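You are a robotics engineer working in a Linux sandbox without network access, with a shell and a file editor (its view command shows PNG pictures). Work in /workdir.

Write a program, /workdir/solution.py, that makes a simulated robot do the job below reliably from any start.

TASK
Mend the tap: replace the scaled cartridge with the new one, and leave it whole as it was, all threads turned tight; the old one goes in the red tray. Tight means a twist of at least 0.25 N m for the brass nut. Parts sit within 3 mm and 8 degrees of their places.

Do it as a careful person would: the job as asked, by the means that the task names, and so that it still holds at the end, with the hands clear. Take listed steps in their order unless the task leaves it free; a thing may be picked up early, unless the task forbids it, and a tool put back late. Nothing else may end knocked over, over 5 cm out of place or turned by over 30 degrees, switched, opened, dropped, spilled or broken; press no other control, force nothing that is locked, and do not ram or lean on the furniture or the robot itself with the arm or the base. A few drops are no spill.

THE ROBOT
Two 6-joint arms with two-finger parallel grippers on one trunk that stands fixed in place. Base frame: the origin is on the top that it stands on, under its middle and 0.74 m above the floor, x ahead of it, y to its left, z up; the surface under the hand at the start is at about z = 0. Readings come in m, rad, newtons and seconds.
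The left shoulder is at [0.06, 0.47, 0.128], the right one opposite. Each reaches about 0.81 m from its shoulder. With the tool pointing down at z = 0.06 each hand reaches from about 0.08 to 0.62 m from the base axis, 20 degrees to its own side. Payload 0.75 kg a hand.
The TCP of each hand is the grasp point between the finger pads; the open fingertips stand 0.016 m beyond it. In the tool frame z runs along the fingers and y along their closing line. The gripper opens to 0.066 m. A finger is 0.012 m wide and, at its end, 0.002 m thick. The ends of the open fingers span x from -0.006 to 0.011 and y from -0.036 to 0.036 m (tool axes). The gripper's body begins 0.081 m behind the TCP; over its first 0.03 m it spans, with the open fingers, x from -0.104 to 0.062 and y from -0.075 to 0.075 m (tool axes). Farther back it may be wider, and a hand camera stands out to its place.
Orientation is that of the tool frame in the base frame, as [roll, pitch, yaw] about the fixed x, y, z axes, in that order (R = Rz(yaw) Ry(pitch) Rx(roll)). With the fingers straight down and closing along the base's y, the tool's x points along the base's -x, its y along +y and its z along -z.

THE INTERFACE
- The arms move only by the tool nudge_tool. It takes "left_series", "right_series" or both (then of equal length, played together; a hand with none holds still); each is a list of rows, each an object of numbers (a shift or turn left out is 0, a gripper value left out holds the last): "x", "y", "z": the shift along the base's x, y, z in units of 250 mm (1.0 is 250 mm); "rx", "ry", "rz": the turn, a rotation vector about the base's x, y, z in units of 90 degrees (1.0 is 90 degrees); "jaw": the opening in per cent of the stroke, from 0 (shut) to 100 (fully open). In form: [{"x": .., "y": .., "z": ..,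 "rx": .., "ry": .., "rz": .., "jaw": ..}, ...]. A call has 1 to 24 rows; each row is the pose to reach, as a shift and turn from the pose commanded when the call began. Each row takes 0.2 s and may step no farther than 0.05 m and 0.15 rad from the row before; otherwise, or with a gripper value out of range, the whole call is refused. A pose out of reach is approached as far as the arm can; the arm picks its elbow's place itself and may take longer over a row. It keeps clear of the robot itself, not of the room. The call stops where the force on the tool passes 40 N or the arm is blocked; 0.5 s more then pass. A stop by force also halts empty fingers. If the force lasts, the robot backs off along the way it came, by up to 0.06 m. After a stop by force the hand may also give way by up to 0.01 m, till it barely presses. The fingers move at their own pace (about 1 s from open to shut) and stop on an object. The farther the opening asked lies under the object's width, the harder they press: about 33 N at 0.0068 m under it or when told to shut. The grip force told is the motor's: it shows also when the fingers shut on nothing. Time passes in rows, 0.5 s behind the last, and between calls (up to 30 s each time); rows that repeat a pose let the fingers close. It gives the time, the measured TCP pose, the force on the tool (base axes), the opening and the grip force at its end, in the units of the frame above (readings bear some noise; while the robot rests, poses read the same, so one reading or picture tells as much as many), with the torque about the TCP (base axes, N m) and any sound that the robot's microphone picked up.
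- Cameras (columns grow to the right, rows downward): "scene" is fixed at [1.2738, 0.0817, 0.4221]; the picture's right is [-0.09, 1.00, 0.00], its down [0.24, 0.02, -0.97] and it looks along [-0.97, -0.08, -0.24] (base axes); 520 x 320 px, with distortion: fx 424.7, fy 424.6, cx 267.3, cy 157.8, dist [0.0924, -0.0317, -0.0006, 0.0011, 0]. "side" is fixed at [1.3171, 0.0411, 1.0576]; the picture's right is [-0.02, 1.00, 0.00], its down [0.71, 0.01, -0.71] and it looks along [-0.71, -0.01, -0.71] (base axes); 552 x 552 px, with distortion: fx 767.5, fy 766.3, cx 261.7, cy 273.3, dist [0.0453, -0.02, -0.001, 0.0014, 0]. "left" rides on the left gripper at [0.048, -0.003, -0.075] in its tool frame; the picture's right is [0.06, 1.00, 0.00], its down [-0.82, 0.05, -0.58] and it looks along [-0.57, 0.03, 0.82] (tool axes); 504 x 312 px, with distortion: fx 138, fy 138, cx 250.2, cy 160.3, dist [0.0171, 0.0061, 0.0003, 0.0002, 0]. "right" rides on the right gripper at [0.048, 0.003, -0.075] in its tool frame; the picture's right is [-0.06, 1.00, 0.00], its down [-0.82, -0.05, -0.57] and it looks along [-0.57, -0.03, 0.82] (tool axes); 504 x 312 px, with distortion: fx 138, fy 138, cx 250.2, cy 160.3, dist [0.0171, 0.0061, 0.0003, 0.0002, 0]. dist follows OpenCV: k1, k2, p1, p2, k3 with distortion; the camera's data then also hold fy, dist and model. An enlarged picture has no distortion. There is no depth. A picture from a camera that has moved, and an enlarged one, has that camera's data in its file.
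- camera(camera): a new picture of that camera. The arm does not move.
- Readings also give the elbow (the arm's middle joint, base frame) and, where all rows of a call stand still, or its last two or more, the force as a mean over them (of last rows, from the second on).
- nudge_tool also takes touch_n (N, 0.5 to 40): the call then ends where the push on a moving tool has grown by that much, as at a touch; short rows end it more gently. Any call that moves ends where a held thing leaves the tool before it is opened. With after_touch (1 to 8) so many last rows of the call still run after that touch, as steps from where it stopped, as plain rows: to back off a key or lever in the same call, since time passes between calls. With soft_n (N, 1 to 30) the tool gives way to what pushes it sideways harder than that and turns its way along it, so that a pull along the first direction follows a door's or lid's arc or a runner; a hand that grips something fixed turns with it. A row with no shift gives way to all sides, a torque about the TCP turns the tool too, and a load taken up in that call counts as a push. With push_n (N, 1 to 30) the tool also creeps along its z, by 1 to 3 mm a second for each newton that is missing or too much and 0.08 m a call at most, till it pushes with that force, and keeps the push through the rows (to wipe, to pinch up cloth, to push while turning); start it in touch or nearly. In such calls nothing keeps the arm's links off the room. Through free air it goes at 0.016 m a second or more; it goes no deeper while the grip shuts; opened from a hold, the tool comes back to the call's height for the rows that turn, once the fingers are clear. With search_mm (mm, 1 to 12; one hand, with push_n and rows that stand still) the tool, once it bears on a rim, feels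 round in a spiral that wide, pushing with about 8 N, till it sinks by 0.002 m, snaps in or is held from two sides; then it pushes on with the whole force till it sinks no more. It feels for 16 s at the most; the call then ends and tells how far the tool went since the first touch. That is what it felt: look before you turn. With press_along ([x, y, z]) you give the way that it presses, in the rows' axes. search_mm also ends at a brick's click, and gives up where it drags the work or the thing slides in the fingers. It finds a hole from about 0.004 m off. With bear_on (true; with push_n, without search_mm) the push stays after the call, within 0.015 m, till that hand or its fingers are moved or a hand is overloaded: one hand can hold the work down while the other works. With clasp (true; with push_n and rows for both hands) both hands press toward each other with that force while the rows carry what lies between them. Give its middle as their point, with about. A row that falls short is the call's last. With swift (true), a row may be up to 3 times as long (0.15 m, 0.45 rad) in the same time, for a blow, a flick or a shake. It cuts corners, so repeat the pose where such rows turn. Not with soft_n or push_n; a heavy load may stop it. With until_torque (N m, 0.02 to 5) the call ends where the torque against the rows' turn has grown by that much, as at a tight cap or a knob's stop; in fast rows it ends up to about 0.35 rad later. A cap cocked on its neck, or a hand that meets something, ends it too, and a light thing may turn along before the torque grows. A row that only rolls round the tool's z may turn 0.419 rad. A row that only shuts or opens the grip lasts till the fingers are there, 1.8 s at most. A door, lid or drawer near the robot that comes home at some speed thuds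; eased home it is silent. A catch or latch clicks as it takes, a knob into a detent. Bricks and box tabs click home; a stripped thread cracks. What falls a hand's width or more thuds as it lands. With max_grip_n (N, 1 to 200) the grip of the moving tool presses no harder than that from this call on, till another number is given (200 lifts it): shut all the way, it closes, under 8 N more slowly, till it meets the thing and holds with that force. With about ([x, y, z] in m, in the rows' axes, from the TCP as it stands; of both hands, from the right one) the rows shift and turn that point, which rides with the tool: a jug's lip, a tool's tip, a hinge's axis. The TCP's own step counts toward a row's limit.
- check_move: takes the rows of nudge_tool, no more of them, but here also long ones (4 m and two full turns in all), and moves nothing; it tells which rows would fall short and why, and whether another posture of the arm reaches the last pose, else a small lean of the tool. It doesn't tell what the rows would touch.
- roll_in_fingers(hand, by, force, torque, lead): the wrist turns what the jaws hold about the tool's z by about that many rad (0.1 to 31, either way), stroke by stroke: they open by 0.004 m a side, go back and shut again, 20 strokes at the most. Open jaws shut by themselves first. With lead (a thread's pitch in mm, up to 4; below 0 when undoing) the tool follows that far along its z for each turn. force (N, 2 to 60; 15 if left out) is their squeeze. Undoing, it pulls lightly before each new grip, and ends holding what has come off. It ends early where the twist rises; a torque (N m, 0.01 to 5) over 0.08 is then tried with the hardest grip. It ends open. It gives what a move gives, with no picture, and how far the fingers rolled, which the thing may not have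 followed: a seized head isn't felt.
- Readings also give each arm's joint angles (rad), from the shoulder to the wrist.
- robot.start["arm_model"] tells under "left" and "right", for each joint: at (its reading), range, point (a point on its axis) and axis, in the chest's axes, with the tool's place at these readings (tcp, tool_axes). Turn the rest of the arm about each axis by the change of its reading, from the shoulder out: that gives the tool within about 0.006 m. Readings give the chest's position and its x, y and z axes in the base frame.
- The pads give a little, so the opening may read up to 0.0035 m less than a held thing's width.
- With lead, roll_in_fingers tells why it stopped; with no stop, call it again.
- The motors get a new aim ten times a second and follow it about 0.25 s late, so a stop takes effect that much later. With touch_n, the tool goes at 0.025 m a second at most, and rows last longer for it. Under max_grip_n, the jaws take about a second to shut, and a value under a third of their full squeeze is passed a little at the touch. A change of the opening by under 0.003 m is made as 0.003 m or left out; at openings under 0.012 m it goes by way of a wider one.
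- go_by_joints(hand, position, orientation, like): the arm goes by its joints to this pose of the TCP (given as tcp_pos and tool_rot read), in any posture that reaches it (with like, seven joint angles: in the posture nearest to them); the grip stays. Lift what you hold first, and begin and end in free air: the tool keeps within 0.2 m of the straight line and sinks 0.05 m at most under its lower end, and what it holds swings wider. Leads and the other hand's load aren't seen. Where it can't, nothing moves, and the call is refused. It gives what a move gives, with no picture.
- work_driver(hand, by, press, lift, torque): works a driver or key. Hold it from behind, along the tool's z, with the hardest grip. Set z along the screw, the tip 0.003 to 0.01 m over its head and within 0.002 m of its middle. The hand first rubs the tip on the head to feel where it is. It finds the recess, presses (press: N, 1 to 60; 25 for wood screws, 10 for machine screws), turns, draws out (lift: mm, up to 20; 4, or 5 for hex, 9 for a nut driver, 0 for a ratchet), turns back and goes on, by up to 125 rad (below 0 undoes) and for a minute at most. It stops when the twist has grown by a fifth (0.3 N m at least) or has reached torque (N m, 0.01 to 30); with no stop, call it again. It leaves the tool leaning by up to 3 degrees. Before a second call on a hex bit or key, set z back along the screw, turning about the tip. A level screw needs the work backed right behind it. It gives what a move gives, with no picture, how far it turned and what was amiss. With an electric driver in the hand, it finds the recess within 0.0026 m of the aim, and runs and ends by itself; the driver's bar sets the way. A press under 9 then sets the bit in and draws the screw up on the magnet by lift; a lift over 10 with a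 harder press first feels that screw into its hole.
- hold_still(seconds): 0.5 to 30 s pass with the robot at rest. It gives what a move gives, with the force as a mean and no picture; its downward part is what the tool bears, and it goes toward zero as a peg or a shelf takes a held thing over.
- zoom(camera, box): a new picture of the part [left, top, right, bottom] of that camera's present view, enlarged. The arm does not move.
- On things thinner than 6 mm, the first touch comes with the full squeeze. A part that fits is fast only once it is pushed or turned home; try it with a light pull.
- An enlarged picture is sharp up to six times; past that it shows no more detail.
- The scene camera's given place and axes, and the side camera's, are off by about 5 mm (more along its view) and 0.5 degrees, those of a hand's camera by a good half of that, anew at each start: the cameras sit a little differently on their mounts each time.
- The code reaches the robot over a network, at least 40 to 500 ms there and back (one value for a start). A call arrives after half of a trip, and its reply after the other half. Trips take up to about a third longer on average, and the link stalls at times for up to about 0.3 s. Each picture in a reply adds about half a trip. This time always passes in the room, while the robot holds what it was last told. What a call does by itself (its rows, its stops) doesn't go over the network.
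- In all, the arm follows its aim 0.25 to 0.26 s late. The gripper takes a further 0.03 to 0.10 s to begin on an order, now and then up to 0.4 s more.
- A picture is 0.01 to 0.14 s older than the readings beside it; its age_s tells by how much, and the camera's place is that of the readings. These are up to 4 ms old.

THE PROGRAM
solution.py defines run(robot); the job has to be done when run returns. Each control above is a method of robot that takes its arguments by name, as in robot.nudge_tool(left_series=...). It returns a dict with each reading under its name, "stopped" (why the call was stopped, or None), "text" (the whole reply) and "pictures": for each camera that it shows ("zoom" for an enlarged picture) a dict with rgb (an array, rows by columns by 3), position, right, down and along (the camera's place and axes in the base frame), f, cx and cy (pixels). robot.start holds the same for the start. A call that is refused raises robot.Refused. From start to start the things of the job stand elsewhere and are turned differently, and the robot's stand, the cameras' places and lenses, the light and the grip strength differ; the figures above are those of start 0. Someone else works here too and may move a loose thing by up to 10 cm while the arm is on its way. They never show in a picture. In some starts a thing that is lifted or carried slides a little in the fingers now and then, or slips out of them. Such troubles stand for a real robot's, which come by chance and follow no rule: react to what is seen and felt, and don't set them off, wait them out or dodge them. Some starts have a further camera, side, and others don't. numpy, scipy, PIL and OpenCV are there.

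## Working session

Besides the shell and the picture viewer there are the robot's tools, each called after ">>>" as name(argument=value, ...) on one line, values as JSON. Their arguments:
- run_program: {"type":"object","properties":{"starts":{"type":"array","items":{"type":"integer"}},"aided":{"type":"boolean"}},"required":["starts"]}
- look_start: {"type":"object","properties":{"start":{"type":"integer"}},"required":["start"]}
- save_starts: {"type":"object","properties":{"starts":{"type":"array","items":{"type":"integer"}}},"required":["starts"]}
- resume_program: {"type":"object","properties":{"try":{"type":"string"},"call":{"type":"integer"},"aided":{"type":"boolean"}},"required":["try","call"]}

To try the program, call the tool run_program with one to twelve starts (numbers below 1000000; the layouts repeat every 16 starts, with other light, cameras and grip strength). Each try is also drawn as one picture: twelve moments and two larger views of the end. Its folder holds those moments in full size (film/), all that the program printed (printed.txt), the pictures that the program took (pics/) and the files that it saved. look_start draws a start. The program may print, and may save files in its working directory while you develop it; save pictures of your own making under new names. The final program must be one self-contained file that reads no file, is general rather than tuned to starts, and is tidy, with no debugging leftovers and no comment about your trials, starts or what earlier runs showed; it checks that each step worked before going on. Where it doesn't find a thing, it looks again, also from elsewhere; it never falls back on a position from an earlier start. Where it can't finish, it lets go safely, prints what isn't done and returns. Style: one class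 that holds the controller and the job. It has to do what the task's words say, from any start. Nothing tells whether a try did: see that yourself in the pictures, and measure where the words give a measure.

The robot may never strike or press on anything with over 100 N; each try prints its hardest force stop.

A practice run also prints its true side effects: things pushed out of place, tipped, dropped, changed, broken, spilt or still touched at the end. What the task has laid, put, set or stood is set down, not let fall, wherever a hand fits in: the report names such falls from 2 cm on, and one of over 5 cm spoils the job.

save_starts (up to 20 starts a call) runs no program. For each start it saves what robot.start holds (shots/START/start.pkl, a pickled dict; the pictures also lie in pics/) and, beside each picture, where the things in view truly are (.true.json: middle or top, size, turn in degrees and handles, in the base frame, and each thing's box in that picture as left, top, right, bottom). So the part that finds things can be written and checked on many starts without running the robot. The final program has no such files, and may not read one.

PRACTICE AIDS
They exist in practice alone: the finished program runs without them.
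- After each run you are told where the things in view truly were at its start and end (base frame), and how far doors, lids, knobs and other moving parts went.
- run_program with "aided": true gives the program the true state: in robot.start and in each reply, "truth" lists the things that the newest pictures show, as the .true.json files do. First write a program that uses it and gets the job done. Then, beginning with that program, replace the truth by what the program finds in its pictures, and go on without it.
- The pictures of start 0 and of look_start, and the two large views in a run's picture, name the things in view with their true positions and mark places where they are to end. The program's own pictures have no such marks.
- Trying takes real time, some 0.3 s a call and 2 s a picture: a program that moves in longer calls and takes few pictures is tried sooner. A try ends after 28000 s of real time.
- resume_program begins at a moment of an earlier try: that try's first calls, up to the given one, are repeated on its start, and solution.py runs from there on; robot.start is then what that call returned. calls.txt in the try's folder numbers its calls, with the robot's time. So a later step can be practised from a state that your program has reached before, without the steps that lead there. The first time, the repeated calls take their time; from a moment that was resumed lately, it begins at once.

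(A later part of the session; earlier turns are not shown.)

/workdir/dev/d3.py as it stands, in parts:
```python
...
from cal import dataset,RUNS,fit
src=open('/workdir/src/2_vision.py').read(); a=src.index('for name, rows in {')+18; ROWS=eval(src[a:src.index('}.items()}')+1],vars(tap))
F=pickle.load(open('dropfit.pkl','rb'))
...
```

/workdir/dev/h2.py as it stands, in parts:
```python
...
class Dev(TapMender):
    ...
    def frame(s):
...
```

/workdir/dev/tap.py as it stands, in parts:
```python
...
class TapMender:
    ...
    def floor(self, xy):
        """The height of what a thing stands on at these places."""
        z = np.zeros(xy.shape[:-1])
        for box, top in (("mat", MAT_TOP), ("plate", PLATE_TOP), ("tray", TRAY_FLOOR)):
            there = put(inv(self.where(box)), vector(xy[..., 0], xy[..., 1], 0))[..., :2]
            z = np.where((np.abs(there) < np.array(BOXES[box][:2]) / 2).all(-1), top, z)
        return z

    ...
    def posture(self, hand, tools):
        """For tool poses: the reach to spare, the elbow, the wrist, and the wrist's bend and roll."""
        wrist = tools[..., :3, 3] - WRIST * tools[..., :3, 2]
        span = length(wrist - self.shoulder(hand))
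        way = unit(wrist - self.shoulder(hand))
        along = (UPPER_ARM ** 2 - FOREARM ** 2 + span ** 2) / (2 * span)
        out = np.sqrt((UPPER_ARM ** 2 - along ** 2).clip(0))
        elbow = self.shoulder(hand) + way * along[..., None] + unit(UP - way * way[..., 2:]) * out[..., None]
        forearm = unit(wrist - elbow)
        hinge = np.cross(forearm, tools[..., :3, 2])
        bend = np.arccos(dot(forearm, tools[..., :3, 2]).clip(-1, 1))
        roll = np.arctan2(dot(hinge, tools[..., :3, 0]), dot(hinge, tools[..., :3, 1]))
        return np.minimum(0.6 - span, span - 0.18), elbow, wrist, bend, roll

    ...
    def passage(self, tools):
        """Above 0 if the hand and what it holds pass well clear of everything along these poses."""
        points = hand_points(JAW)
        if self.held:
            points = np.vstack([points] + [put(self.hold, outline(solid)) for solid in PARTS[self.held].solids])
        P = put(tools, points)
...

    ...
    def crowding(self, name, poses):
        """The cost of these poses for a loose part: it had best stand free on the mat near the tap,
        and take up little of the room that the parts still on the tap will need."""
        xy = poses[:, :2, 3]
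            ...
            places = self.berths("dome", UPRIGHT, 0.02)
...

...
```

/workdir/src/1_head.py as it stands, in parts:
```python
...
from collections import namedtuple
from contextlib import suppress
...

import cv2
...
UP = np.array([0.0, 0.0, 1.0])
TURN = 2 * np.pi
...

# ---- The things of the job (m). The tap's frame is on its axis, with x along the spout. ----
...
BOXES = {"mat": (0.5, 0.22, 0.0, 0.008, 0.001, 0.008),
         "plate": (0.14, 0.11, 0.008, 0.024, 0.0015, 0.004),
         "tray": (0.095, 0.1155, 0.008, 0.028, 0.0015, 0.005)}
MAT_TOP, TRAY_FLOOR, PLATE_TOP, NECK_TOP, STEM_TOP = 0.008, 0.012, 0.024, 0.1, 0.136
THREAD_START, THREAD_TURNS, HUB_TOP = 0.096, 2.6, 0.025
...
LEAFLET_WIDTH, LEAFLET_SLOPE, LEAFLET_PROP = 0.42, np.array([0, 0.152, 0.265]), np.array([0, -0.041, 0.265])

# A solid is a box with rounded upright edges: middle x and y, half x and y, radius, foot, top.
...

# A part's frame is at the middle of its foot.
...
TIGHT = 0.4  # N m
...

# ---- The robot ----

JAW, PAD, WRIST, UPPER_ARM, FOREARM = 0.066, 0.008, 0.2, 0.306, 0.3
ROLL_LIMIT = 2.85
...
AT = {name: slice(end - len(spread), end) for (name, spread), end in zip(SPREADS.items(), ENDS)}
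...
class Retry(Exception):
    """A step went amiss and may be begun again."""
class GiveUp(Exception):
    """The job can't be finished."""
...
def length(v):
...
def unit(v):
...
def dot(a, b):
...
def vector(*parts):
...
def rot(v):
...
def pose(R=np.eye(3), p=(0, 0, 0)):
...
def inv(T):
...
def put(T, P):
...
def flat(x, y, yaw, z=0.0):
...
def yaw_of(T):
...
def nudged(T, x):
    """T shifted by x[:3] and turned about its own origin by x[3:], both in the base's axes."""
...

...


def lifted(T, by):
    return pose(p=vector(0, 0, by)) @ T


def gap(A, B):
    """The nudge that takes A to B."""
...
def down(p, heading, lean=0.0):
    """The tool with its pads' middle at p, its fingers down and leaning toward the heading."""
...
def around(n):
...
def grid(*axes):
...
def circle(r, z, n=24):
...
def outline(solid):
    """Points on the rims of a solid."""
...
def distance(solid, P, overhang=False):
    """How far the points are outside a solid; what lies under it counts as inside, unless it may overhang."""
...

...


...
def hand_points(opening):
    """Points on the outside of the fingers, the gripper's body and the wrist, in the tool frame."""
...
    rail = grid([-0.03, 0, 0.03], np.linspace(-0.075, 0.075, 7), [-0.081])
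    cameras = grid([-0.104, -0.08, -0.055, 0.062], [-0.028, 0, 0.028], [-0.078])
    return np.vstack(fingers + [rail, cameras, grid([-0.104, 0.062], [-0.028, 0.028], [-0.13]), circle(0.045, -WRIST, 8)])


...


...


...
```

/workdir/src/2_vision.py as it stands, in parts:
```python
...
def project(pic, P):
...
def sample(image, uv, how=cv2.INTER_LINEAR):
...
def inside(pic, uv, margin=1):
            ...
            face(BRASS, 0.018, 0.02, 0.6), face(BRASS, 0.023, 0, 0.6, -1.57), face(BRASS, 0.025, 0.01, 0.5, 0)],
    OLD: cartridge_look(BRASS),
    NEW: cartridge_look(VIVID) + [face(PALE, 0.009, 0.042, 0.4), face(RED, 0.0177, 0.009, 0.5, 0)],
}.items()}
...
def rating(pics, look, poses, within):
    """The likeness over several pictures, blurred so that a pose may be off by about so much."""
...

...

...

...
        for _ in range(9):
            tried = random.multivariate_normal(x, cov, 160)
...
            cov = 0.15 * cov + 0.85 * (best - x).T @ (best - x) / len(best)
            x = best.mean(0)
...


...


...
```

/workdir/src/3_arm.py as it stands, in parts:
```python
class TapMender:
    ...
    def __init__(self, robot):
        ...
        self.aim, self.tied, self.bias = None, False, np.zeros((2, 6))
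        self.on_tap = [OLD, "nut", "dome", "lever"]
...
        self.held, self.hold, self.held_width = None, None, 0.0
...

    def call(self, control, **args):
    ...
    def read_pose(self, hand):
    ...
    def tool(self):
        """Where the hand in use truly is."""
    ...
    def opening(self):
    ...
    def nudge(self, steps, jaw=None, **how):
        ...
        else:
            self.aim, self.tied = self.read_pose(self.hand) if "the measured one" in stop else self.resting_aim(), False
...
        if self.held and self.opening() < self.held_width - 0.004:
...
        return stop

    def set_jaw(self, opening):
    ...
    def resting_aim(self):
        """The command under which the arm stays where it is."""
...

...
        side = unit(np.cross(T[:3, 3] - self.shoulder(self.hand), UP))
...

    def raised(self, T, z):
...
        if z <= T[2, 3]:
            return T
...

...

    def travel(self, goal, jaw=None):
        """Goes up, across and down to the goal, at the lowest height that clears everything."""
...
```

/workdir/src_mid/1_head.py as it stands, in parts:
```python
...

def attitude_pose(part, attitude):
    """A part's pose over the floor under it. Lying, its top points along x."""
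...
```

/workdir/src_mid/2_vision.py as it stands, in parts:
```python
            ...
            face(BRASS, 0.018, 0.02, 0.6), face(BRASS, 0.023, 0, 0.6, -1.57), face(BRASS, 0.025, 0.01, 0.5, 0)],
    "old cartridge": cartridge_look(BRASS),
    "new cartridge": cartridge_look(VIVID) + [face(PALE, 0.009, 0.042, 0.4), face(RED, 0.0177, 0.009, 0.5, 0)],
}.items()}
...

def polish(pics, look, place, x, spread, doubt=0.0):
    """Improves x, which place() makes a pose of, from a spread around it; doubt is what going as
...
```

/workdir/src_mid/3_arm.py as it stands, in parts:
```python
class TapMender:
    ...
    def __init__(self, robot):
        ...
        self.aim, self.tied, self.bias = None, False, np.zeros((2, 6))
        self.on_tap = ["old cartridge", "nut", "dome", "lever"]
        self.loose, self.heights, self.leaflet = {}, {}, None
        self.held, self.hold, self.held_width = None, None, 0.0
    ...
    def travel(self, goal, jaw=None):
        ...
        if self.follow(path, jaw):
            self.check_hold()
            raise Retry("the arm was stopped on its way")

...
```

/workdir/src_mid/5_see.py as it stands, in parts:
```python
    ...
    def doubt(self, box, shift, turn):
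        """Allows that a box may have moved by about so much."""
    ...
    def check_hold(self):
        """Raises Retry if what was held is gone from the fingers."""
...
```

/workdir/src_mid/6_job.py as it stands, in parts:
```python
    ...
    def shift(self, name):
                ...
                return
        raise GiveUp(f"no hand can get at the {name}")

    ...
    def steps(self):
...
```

```bash
cd /workdir && cp -r src src_mid && python3 - <<'EOF'
import re
p='src/1_head.py'; s=open(p).read()
a=s.index('# A solid is a box'); b=s.index('# ---- The robot ----')
s=s[:a]+'''# A solid is a box with rounded upright edges: middle x and y, half x and y, radius, foot, top.
SOLIDS = {"plate": [(0, 0, 0.07, 0.055, 0, 0, PLATE_TOP)],
          "body": [(0, 0, 0, 0, 0.029, 0, 0.088), (0, 0, 0, 0, 0.0215, 0, NECK_TOP)],
          "spout": [(0.048, 0, 0.028, 0.016, 0, 0.043, 0.069), (0.1, 0, 0.026, 0.016, 0, 0.05, 0.078)],
          "tray": [(side * x, side * y, 0.0475 - x, 0.058 - y, 0, 0, 0.028)
                   for x, y in ((0.045, 0), (0, 0.0555)) for side in (-1, 1)],
          "lever": [(0, 0, 0, 0, 0.023, 0, HUB_TOP), (0.04, 0, 0.02, 0.01, 0, 0.018, 0.03),
                    (0.078, 0, 0.017, 0.01, 0, 0.024, 0.035)],
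          "dome": [(0, 0, 0, 0, 0.028, 0, 0.032)],
          "nut": [(0, 0, 0, 0, 0.025, 0, 0.02)],
          OLD: [(0, 0, 0, 0, 0.0175, 0, 0.035), (0, 0, 0, 0, 0.012, 0.035, 0.042), (0, 0, 0.0045, 0.0045, 0, 0.042, 0.062)]}
SOLIDS[NEW] = SOLIDS[OLD]

# A part's frame is at the middle of its foot.
#   middle, size: a ball that holds it.       period: the turn after which it looks the same.
#   seat: its height on the tap.              entry: the height that it must clear there.
#   grips: the pads' middle, the width that the jaws then read, and the number of ways round; the first is for the tap.
#   steepest: how far the hand may lean at the tap.
#   attitudes: turns about x and y in which it can be let go, best first; from under 1 rad it tips upright.
Part = namedtuple("Part", "middle size period seat entry grips steepest attitudes")
ROUND_ATTITUDES = [(0, 0), (0, 0.5), (0, 0.9), (0, TURN / 4), (0, TURN / 2)]
CARTRIDGE = Part(0.027 * UP, 0.035, TURN / 4, 0.074, NECK_TOP, [(0.0535 * UP, 0.0077, 4), (0.021 * UP, 0.034, 24)],
                 0.45, [(0, 0), (0, TURN / 4)])
PARTS = {"lever": Part(np.array([0.015, 0, 0.016]), 0.075, TURN, 0.122, STEM_TOP,
                       [(0.013 * UP, 0.0453, 24), (0.008 * UP, 0.0453, 24)]
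                       + [((x, 0, z), 0.019, 2) for x, z in ((0.04, 0.023), (0.04, 0.017), (0.075, 0.028), (0.075, 0.021))],
                       0.3, [(0, 0), (0, -0.5), (0.5, 0), (-0.5, 0), (0, -0.9), (0.8, 0), (-0.8, 0),
                             (TURN / 4, 0), (-TURN / 4, 0), (0, 3.02)]),
         "dome": Part(0.016 * UP, 0.032, 0, 0.088, STEM_TOP, [(0.016 * UP, 0.0552, 24)], 0.3, ROUND_ATTITUDES),
         "nut": Part(0.01 * UP, 0.028, 0, 0.092, STEM_TOP, [(z * UP, 0.0487, 24) for z in (0.0115, 0.007)], 0.3, ROUND_ATTITUDES),
         OLD: CARTRIDGE._replace(steepest=0.3), NEW: CARTRIDGE}
Grasp = namedtuple("Grasp", "tool width")  # the tool's pose in a part's frame; what the jaws then read
TIGHT = 0.4  # N m
SURE = 0.55  # the likeness from which a thing counts as seen

'''+s[b:]
s=s.replace('''TURN = 2 * np.pi
''','''TURN = 2 * np.pi
OLD, NEW = "old cartridge", "new cartridge"
''').replace('from contextlib import suppress\n','from contextlib import suppress\nfrom functools import lru_cache\n')
s=s.replace('''def lifted(T, by):''','''def jolted(T, pivot, x):
    """The same, but turned about a point of its own frame."""
    return nudged(T @ pose(p=pivot), x) @ pose(p=-pivot)


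def lifted(T, by):''')
a=s.index('def attitude_pose'); 
s=s[:a]+'''@lru_cache(None)
def shape(name):
    return np.vstack([outline(solid) for solid in SOLIDS[name]])


@lru_cache(None)
def hand_points(opening):
    """Points on the outside of the fingers, the gripper's body and the wrist, in the tool frame."""
    fingers = [grid([-0.007 - 0.18 * up, 0.007 + 0.18 * up], side * (opening / 2 + np.array([0, 0.003 + 0.55 * up])), [0.016 - up])
               for side in (-1, 1) for up in (0, 0.008, 0.016, 0.026, 0.038, 0.052, 0.066)]
    rail = grid([-0.03, 0, 0.03], np.linspace(-0.075, 0.075, 7), [-0.081])
    cameras = grid([-0.104, -0.08, -0.055, 0.062], [-0.028, 0, 0.028], [-0.078])
    return np.vstack(fingers + [rail, cameras, grid([-0.104, 0.062], [-0.028, 0.028], [-0.13]), circle(0.045, -WRIST, 8)])


def opening_for(width):
    return min(width + 0.016, JAW)


@lru_cache(None)
def grasps(name, at_tap=False):
    """The ways to take a part. Each holds rows of tool poses; those in one row hold it alike, by its symmetry."""
    part, found = PARTS[name], []
    leans = np.arange(-21, 21) * 0.15
    for point, width, ways in part.grips[:1] if at_tap else part.grips:
        lean, heading = grid(leans[np.abs(leans) < (part.steepest + 0.01 if at_tap else 4)], around(ways)).T
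        tools = down(np.array(point), heading, lean).reshape(-1, ways if part.period < TURN else 1, 4, 4)
        P = put(tools[:, 0], np.vstack([hand_points(width + 0.004), hand_points(opening_for(width))]))
        room = np.min([distance(solid, P, True) for solid in SOLIDS[name]], (0, 2))
        found.append(Grasp(tools[room > 0.0005], width))
    return found


def some(rows, count):
    """The indices of at most so many of the rows, from all over them."""
    return np.random.default_rng(0).permutation(len(rows))[:count]
'''
open(p,'w').write(s)

p='src/2_vision.py'; s=open(p).read()
s=s.replace('"old cartridge": cart','OLD: cart').replace('"new cartridge": cart','NEW: cart')
a=s.index('def polish')
s=s[:a]+'''def seek(pics, look, T, steps, counts, pivot=np.zeros(3), axes=np.eye(3), doubt=0.01, tries=2):
    """Seeks a thing so many steps either way from the pose T: three shifts along the axes and three turns
    about them, round its pivot. Going far costs doubt. Gives the fits as (likeness, pose), the best first."""
    random, free = np.random.default_rng(0), np.flatnonzero(steps)
    scale = (np.kron(np.eye(2), axes) * steps)[:, free]

    def merit(x, within):
        return rating(pics, look, jolted(T, pivot, x @ scale.T), within * steps[0]) - doubt * np.log1p(dot(x, x))

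    seeds = grid(*[np.arange(-counts[k], counts[k] + 1) for k in free])
    score, fits = merit(seeds, 1), []
    for _ in range(tries):
        x, cov = seeds[score.argmax()], 0.5 * np.eye(len(free))
        score[length(seeds - x) < 2.5] = -1
        for _ in range(9):
            tried = random.multivariate_normal(x, cov, 160)
            best = tried[np.argsort(-merit(tried, np.sqrt(cov[0, 0])))[:16]]
            cov = 0.15 * cov + 0.85 * (best - x).T @ (best - x) / len(best)
            x = best.mean(0)
        fits.append((merit(x[None], 0)[0], jolted(T, pivot, scale @ x)))
    return sorted(fits, key=lambda fit: -fit[0])


def climb(pics, look, poses, pivot):
    """The pose that fits best, bred from the best of many by ever smaller jolts."""
    random, step = np.random.default_rng(0), 0.003
    poses = poses[np.argsort(-rating(pics, look, poses, 0.004))[:1500]]
    while step > 0.0006:
        jolts = random.normal(size=(len(poses), 6000 // len(poses) + 2, 6)) * np.repeat([0.7 * step, 25 * step], 3)
        jolts[:, 0] = 0
        brood = jolted(poses[:, None], pivot, jolts)
        score = rating(pics, look, brood.reshape(-1, 4, 4), step).reshape(len(poses), -1)
        best = np.argsort(-score.max(1))[:len(poses) * 2 // 5 + 1]
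        poses, step = brood[best, score.argmax(1)[best]], 0.78 * step
    return poses[0]


def clutter(pic, P, mask):
    """For a sheet of points 3 mm apart: how full of edges in all directions the unmasked picture is
    around each, as it is at a part but not at a straight edge; and how much of it shows there."""
    dy, dx = np.gradient(cv2.GaussianBlur(np.log(pic["rgb"] + 20), (0, 0), 0.7), axis=(0, 1))
    xx, yy, xy = dot(dx, dx), dot(dy, dy), dot(dx, dy)
    strength = xx + yy + 0.15 ** 2
    maps = np.stack([xx + yy, xx - yy, 2 * xy, strength], -1) * ((mask == 0) / strength)[..., None]
    uv = project(pic, P)
    shown = inside(pic, uv) & (put(inv(pic["T"]), P)[..., 2] > 0.02)
    disc = cv2.getStructuringElement(cv2.MORPH_ELLIPSE, (19, 19))
    sheet = cv2.filter2D(sample(cv2.GaussianBlur(maps, (0, 0), 1), uv) * shown[..., None], -1, disc / disc.sum())
    return sheet[..., 0] - length(sheet[..., 1:3]), sheet[..., 3]
'''
open(p,'w').write(s)

p='src/3_arm.py'; s=open(p).read()
s=s.replace('''["old cartridge", "nut", "dome", "lever"]
        self.loose, self.heights, self.leaflet = {}, {}, None''','''[OLD, "nut", "dome", "lever"]
        self.loose, self.lost, self.heights, self.leaflet = {}, {}, {}, None''')
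s=s.replace('''            self.aim, self.tied = self.read_pose(self.hand) if "the measured one" in stop else self.resting_aim(), False
        return stop
''','''            self.aim, self.tied = self.read_pose(self.hand) if "the measured one" in stop else self.resting_aim(), False
            if "left the tool" in stop:
                self.call("hold_still", seconds=1.5)
        if self.held and self.opening() < self.held_width - 0.004:
            raise Retry(f"the {self.lose(self.held)} slipped out of the fingers")
        return stop
''')
a=s.index('    def raised'); b=s.index('    def travel')
s=s[:a]+'''    def eased(self, T):
        """The pose T, leaning outward as far as the reach and the elbow ask for."""
        side = unit(np.cross(T[:3, 3] - self.shoulder(self.hand), UP))
        poses = nudged(T, np.outer(np.arange(0, 1, 0.01), np.r_[0, 0, 0, side]))
        return poses[self.arm_room(self.hand, poses).clip(None, 0.002).argmax()]

    def raised(self, T, z):
        """The pose T lifted to the height z; it leans no sooner than it has to."""
        if z <= T[2, 3]:
            return T
        straight = lifted(T, z - T[2, 3])
        return nudged(straight, gap(straight, self.eased(straight)) * min((z - T[2, 3]) / 0.02, 1))

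    def hover(self, T, z):
        """The pose T drawn back along the fingers till the open hand is above the height z and under nothing."""
        poses = T @ pose(p=np.outer(np.arange(0, 0.15, 0.002), -UP))
        P = put(poses, hand_points(JAW))
        room = np.minimum(P[..., 2] - z, self.clearance(P) - 0.002).min(1)
        return self.eased(poses[room.clip(None, 0).argmax()])

'''+s[b:]
s=s.replace('''            self.check_hold()
''','')
open(p,'w').write(s)
EOF
cat > src/4_plan.py <<'EOF'

    # ---- Where things are, and where there is room ----

    def where(self, box):
        return flat(*self.state[AT[box]])

    def seat(self, name):
        return lifted(self.where("plate"), PARTS[name].seat)

    def pose_of(self, name):
        if name == self.held:
            return self.tool() @ self.hold
        if name in PARTS:
            return self.seat(name) if name in self.on_tap else self.loose[name]
        return self.where("tray" if name == "tray" else "plate")

    def middle_of(self, name):
        return put(self.pose_of(name), PARTS[name].middle)

    def top_of(self, name):
        return put(self.pose_of(name), shape(name))[:, 2].max()

    def things(self, but=()):
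        """The names of everything that stands on the table."""
        return [name for name in ["plate", "body", "spout", "tray", *self.on_tap, *self.loose] if name not in but]

    def lose(self, name):
        """Notes that the place of a part isn't known any more."""
        self.lost[name] = self.middle_of(name)
        self.loose.pop(name, None)
        self.on_tap = [other for other in self.on_tap if other != name]
        self.held = None
        return name

    def floor(self, P):
        """The height of what a thing stands on at these places."""
        z = np.zeros(P.shape[:-1])
        for box, top in (("mat", MAT_TOP), ("plate", PLATE_TOP), ("tray", TRAY_FLOOR)):
            there = np.abs(put(inv(self.where(box)), P))
            z = np.where((there[..., 0] < BOXES[box][0] / 2) & (there[..., 1] < BOXES[box][1] / 2), top, z)
        return z

    def landed(self, name, poses):
        """These poses of a part, brought to the height at which it touches the floor."""
        P = put(poses, shape(name)[::2])
        return lifted(poses, (self.floor(P) - P[..., 2]).max(-1))

    def stands(self, name):
        """Whether a loose part stands upright on the mat or the table."""
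        T = self.loose[name]
        return T[2, 2] > 0.99 and T[2, 3] < MAT_TOP + 0.006 and self.floor(T[:3, 3]) <= MAT_TOP

    def clearance(self, P, but=(), overhang=False):
        """How far the points keep off the things, the leaflet and the robot's trunk, up to 0.04 m."""
        Q = put(inv(self.leaflet), P) - LEAFLET_SLOPE
        ups = unit(np.array([LEAFLET_SLOPE, LEAFLET_PROP]))
        outs = np.cross([[1, 0, 0], [-1, 0, 0]], ups)
        across = np.where((Q @ ups[0] > 0) & (Q @ ups[1] > 0), np.hypot(Q[..., 1], Q[..., 2]), np.maximum(Q @ outs[0], Q @ outs[1]))
        leaflet = np.maximum(across, np.abs(Q[..., 0]) - LEAFLET_WIDTH / 2 - 0.005) - 0.004
        x, y, z = np.moveaxis(P, -1, 0)
        least = np.minimum(leaflet, np.hypot(x, y) - 0.055).clip(None, 0.04)
        for name in self.things(but):
            T = self.pose_of(name)
            low, high = put(T, shape(name)).min(0) - 0.04, put(T, shape(name)).max(0) + 0.04
            near = (x > low[0]) & (x < high[0]) & (y > low[1]) & (y < high[1]) & (z < high[2])
            Q = put(inv(T), P[near])
            least[near] = np.min([least[near]] + [distance(solid, Q, overhang or T[2, 2] < 0.9) for solid in SOLIDS[name]], 0)
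        return least

    def room_around(self, name, poses, overhang=False):
        return self.clearance(put(poses, shape(name)[::2]), [name], overhang).min(-1)

    def posture(self, hand, tools):
        """For tool poses: the reach to spare, the elbow, the wrist, and the wrist's bend and roll."""
        wrist = tools[..., :3, 3] - WRIST * tools[..., :3, 2]
        span = length(wrist - self.shoulder(hand))
        way = unit(wrist - self.shoulder(hand))
        along = (UPPER_ARM ** 2 - FOREARM ** 2 + span ** 2) / (2 * span)
        out = np.sqrt((UPPER_ARM ** 2 - along ** 2).clip(0))
        elbow = self.shoulder(hand) + way * along[..., None] + unit(UP - way * way[..., 2:]) * out[..., None]
        forearm = unit(wrist - elbow)
        hinge = np.cross(forearm, tools[..., :3, 2])
        bend = np.arccos(dot(forearm, tools[..., :3, 2]).clip(-1, 1))
        roll = np.arctan2(dot(hinge, tools[..., :3, 0]), dot(hinge, tools[..., :3, 1]))
        return np.minimum(0.6 - span, span - 0.18), elbow, wrist, bend, roll

    def arm_room(self, hand, tools):
        """Above 0 where the arm has reach to spare and its links keep off the things. The upper arm is cranked upward."""
        spare, elbow, wrist = self.posture(hand, tools)[:3]
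        shoulder = self.shoulder(hand)
        way = elbow - shoulder
        crank = shoulder + 0.72 * way + 0.044 * unit(np.cross(np.cross(way, UP), way))
        links = [np.linspace(a, b, 8, axis=1) for a, b in (((crank + shoulder) / 2, crank), (crank, elbow), (elbow, wrist))]
        return np.minimum(0.5 * spare - 0.003, 0.7 * (self.clearance(np.hstack(links)).min(1) - 0.026))

    def off_floor(self, tools, opening):
        """Above 0 where the hand keeps off the floor: the fingertips barely, the rest well."""
        P = put(tools, hand_points(opening))
        return (P[..., 2] - self.floor(P) + 0.1 * hand_points(opening)[:, 2]).min(-1) - 0.001

    def ease(self, hand, tools, opening=JAW, but=(), overhang=False):
        """Above 0 for tool poses that the hand can take; the higher, the roomier and plainer."""
        spare, _, _, bend, roll = self.posture(hand, tools)
        lean = np.arccos(-tools[..., 2, 2].clip(-1, 1))
        margin = np.minimum(spare, 0.1 * np.min([2.15 - bend, bend - 0.3, ROLL_LIMIT - np.abs(roll), 1.15 - lean], 0))
        for room in (lambda T: self.arm_room(hand, T),
                     lambda T: np.where(self.off_floor(T, opening) > 0, 1, -0.01),
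                     lambda T: self.clearance(put(T, hand_points(opening)), but, overhang).min(1) - 0.003):
            able = margin > -0.005
            margin[able] = np.minimum(margin[able], room(tools[able]))
        effort = 0.005 * lean + 0.0004 * np.abs(roll) + 0.003 * np.abs(tools[..., 2, 1])
        return np.where(margin > 0, np.minimum(margin, 0.01) + 0.01 - effort, margin)

    def passage(self, tools):
        """Above 0 if the hand and what it holds pass well clear of everything along these poses."""
        P = put(tools, np.vstack([hand_points(JAW)] + ([put(self.hold, shape(self.held))] if self.held else [])))
        room = np.minimum(self.clearance(P), P[..., 2] - MAT_TOP).min(1)
        near = np.minimum(length(tools[:, :3, 3] - tools[0, :3, 3]), length(tools[:, :3, 3] - tools[-1, :3, 3]))
        return min((room - np.minimum(0.002 + 0.5 * near, 0.02)).min(), self.arm_room(self.hand, tools).min() + 0.001)

    # ---- Choosing how to take a part and where to set it down ----

    def free_places(self, name, attitude, step=0.012):
        """The poses in which a part can rest in that attitude on the mat, or on the table just behind and beside it."""
        upright, radius = not any(attitude), SOLIDS[name][0][4]
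        spots = grid(*[np.arange(end / 2 + 0.1, -end / 2, -step) - radius - 0.003 for end in BOXES["mat"][:2]], [0])
        spots = put(self.where("mat"), spots)
        under = self.floor(spots[:, None] + circle(radius + (0.002 if upright else 0.015), 0, 8))
        spots = spots[(np.ptp(under, axis=1) == 0) & (under[:, 0] <= MAT_TOP) & (length(spots - self.shoulder(self.worker)) < 0.68)]
        spots = spots[put(inv(self.where("mat")), spots)[:, 1] > radius - BOXES["mat"][1] / 2]
        poses = self.resting(name, attitude, spots)
        return poses[self.room_around(name, poses) > (0.008 if upright else 0.02)]

    def resting(self, name, attitude, spots):
        """The poses of a part in that attitude on the floor over these spots, turned all ways round."""
        R = rot(vector(0, 0, self.state[AT["plate"]][2] + around(12))) @ rot([*attitude, 0])
        return self.landed(name, pose(R, spots[:, None] - R @ (PARTS[name].middle * UP)).reshape(-1, 4, 4))

    def berths(self, name):
        """Yields the poses in which a part may be let go, with their costs, one attitude after the other."""
        if name == OLD:
            for attitude in PARTS[name].attitudes:
                poses = self.resting(name, attitude, put(self.where("tray"), grid(*[np.linspace(-0.024, 0.024, 7)] * 2, [0])))
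                room = self.room_around(name, poses)
                yield poses[room > 0.003], 0.3 * (0.03 - room[room > 0.003])
        for attitude in PARTS[name].attitudes:
            poses = self.free_places(name, attitude, 0.02 if any(attitude) else 0.012)
            ease = self.ease_after(name, poses) if len(poses) else np.zeros(0)
            able = ease > -0.002
            yield poses[able], self.crowding(name, poses[able]) - ease[able]

    def ease_after(self, name, poses):
        """How easily a part let go in these poses is taken again: upright, by the working hand for
        the tap; else by either hand, from as near its top as may be."""
        if poses[0, 2, 2] > np.cos(1):
            hands, (tools, width) = [self.worker], grasps(name, True)[0]
            poses = self.landed(name, flat(*poses[:, :2, 3].T, yaw_of(poses)))
            tools = tools[tools[:, 0, 2, 2] > -np.cos(0.1)].reshape(-1, 4, 4)
            tools = np.vstack([tools[some(tools, 14)], down(PARTS[name].grips[0][0], around(2), 0)])
        else:
            hands, (tools, width) = self.arms, grasps(name)[name in (OLD, NEW)]
            tools = tools.reshape(-1, 4, 4)
            there = poses[0] @ tools
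            tools = tools[(there[:, 2, 2] < -np.cos(0.85)) & (np.abs(there[:, 2, 1]) < 0.1)]
            tools = tools[np.argsort(tools[:, 2, 2])[:4]]
        return np.max([self.ease(hand, poses[:, None] @ tools, opening_for(width), [name]).max(1) for hand in hands], 0)

    def crowding(self, name, poses):
        """The cost of these poses for a loose part: it had best stand free on the mat near the tap,
        and take up little of the room that the parts still on the tap will need."""
        P = poses[:, :3, 3]
        cost = 0.004 * (self.floor(P) < MAT_TOP) + 0.005 * length(P - self.where("plate")[:3, 3])
        cost += 0.3 * (0.03 - self.room_around(name, poses)).clip(0)
        if OLD in self.on_tap and name != "nut":
            tools = self.free_places("dome", (0, 0), 0.02) @ down(PARTS["dome"].middle, 0, 0.15)
            spots = np.unique(tools[self.ease(self.worker, tools, but=[name, "lever"]) > 0, :3, 3].round(2) * [1, 1, 0], axis=0)
            covered = np.any([distance(solid, put(inv(poses), spots)) < 0.045 for solid in SOLIDS[name]], 0)
            cost += 0.015 * covered.sum(1) / max(len(spots), 1)
        return cost

    def best_target(self, hand, name, grasp, targets, cost=0.0):
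        """The merit of the best of the target poses for a part so held (above 0 if the hand gets there), and that pose."""
        if not len(targets):
            return -np.inf, None
        ease = self.ease(hand, targets @ grasp.tool, opening_for(grasp.width), [name])
        merit = np.where(ease > 0, 1 + ease - cost, ease)
        return merit.max(), targets[merit.argmax()]

    def best_grasp(self, hand, name, source, ways, targets, cost=0.0):
        """The merit of the best of these ways to take a part at source and bring it to a target, and that grasp."""
        choices, merits = [], [(-np.inf, None)]
        for tools, width in ways if len(targets) else ():
            tools = tools[self.off_floor(targets[0] @ tools[:, 0], opening_for(width)) > -0.008]
            ease = self.ease(hand, source @ tools, opening_for(width), [name], overhang=True)
            sag = length((put(source @ tools, PAD * UP) - put(source, PARTS[name].middle))[..., :2])
            ease -= (ease > 0) * np.minimum(0.2 * sag, 0.9 * ease)
            choices += [(row.max(), Grasp(alike[row.argmax()], width)) for row, alike in zip(ease, tools)]
        for ease, grasp in sorted(choices, key=lambda choice: -choice[0]):
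            if ease < max(-0.005, min(merits[0][0], 0)) or sum(merit > 0 for merit, _ in merits) > 7:
                break
            merit = self.best_target(hand, name, grasp, targets, cost)[0]
            merits.append((ease + merit if min(ease, merit) > 0 else min(ease, merit), grasp))
            merits.sort(key=lambda pair: -pair[0])
        return merits[0]

    def entries(self, name):
        """The poses from which a part can go down onto the tap. The cartridge's feet straddle a rib
        only one way round: if it stands upright in the tap and yet too high, it goes in a quarter turn on."""
        part, plate = PARTS[name], self.where("plate")
        yaws = around(round(TURN / part.period) if part.period else 12)
        if name == NEW and self.wrong_yaw is not None:
            yaws = yaws[np.abs(np.sin(yaws - self.wrong_yaw)) > 0.7]
        return plate @ flat(0, 0, yaws, part.entry + 0.005)

    def way_to_tap(self, name):
        """The grasp by which the working hand can carry a loose part straight to the tap, or None."""
        source = self.loose[name]
        merit, grasp = self.best_grasp(self.worker, name, source, grasps(name, True), self.entries(name))
        return grasp if merit > -0.002 and source[2, 2] > 0.9 else None

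    def way_to_berth(self, name, hands, source, ways):
        """The hand and the grasp by which a part at source gets to the best kind of berth that it can."""
        found = []
        for poses, cost in self.berths(name):
            few = some(poses, 1200)
            found += [(*self.best_grasp(hand, name, source, ways, poses[few], cost[few]), hand) for hand in hands]
            merit, grasp, hand = max(found, key=lambda way: way[0] + 0.005 * (way[0] > 0 and way[2] == self.hand))
            if merit > -0.002:
                break
        if merit < -0.005:
            raise GiveUp(f"no hand can get at the {name}")
        return hand, grasp

    def berth(self):
        """Where to set down the held part, as it is held."""
        found = []
        for poses, cost in self.berths(self.held):
            found.append(self.best_target(self.hand, self.held, Grasp(inv(self.hold), self.held_width), poses, cost))
            if found[-1][0] > -0.003:
                break
        return max(found, key=lambda pair: pair[0])[1]

    def way_out(self, name):
        """The shift that frees a part just taken: upward, or sideways from under the spout."""
        T, others = self.pose_of(name), self.things(["spout"])
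        P = put(T, shape(name))
        if not ((self.clearance(P, others) < 0.002) & (self.clearance(P, others, True) > 0.002)).any():
            return 0.015 * UP
        shifts = np.vstack([circle(far, 0.004, 16) for far in (0.02, 0.04, 0.06, 0.08)])
        along = self.room_around(name, pose(p=np.linspace(0.003 * UP, shifts, 6)) @ T, True).min(0)
        after = self.room_around(name, pose(p=shifts) @ T) - 0.004
        hand = self.ease(self.hand, pose(p=shifts) @ self.tool(), self.held_width)
        return shifts[(along.clip(None, 0.002) + after.clip(None, 0) + hand.clip(None, 0) - 0.01 * length(shifts)).argmax()]
EOF
sed -i 's/        self.held, self.hold, self.held_width = None, None, 0.0/        self.held, self.hold, self.held_width = None, None, 0.0\n        self.wrong_yaw = None/' src/3_arm.py
```

```text
(no output)
```

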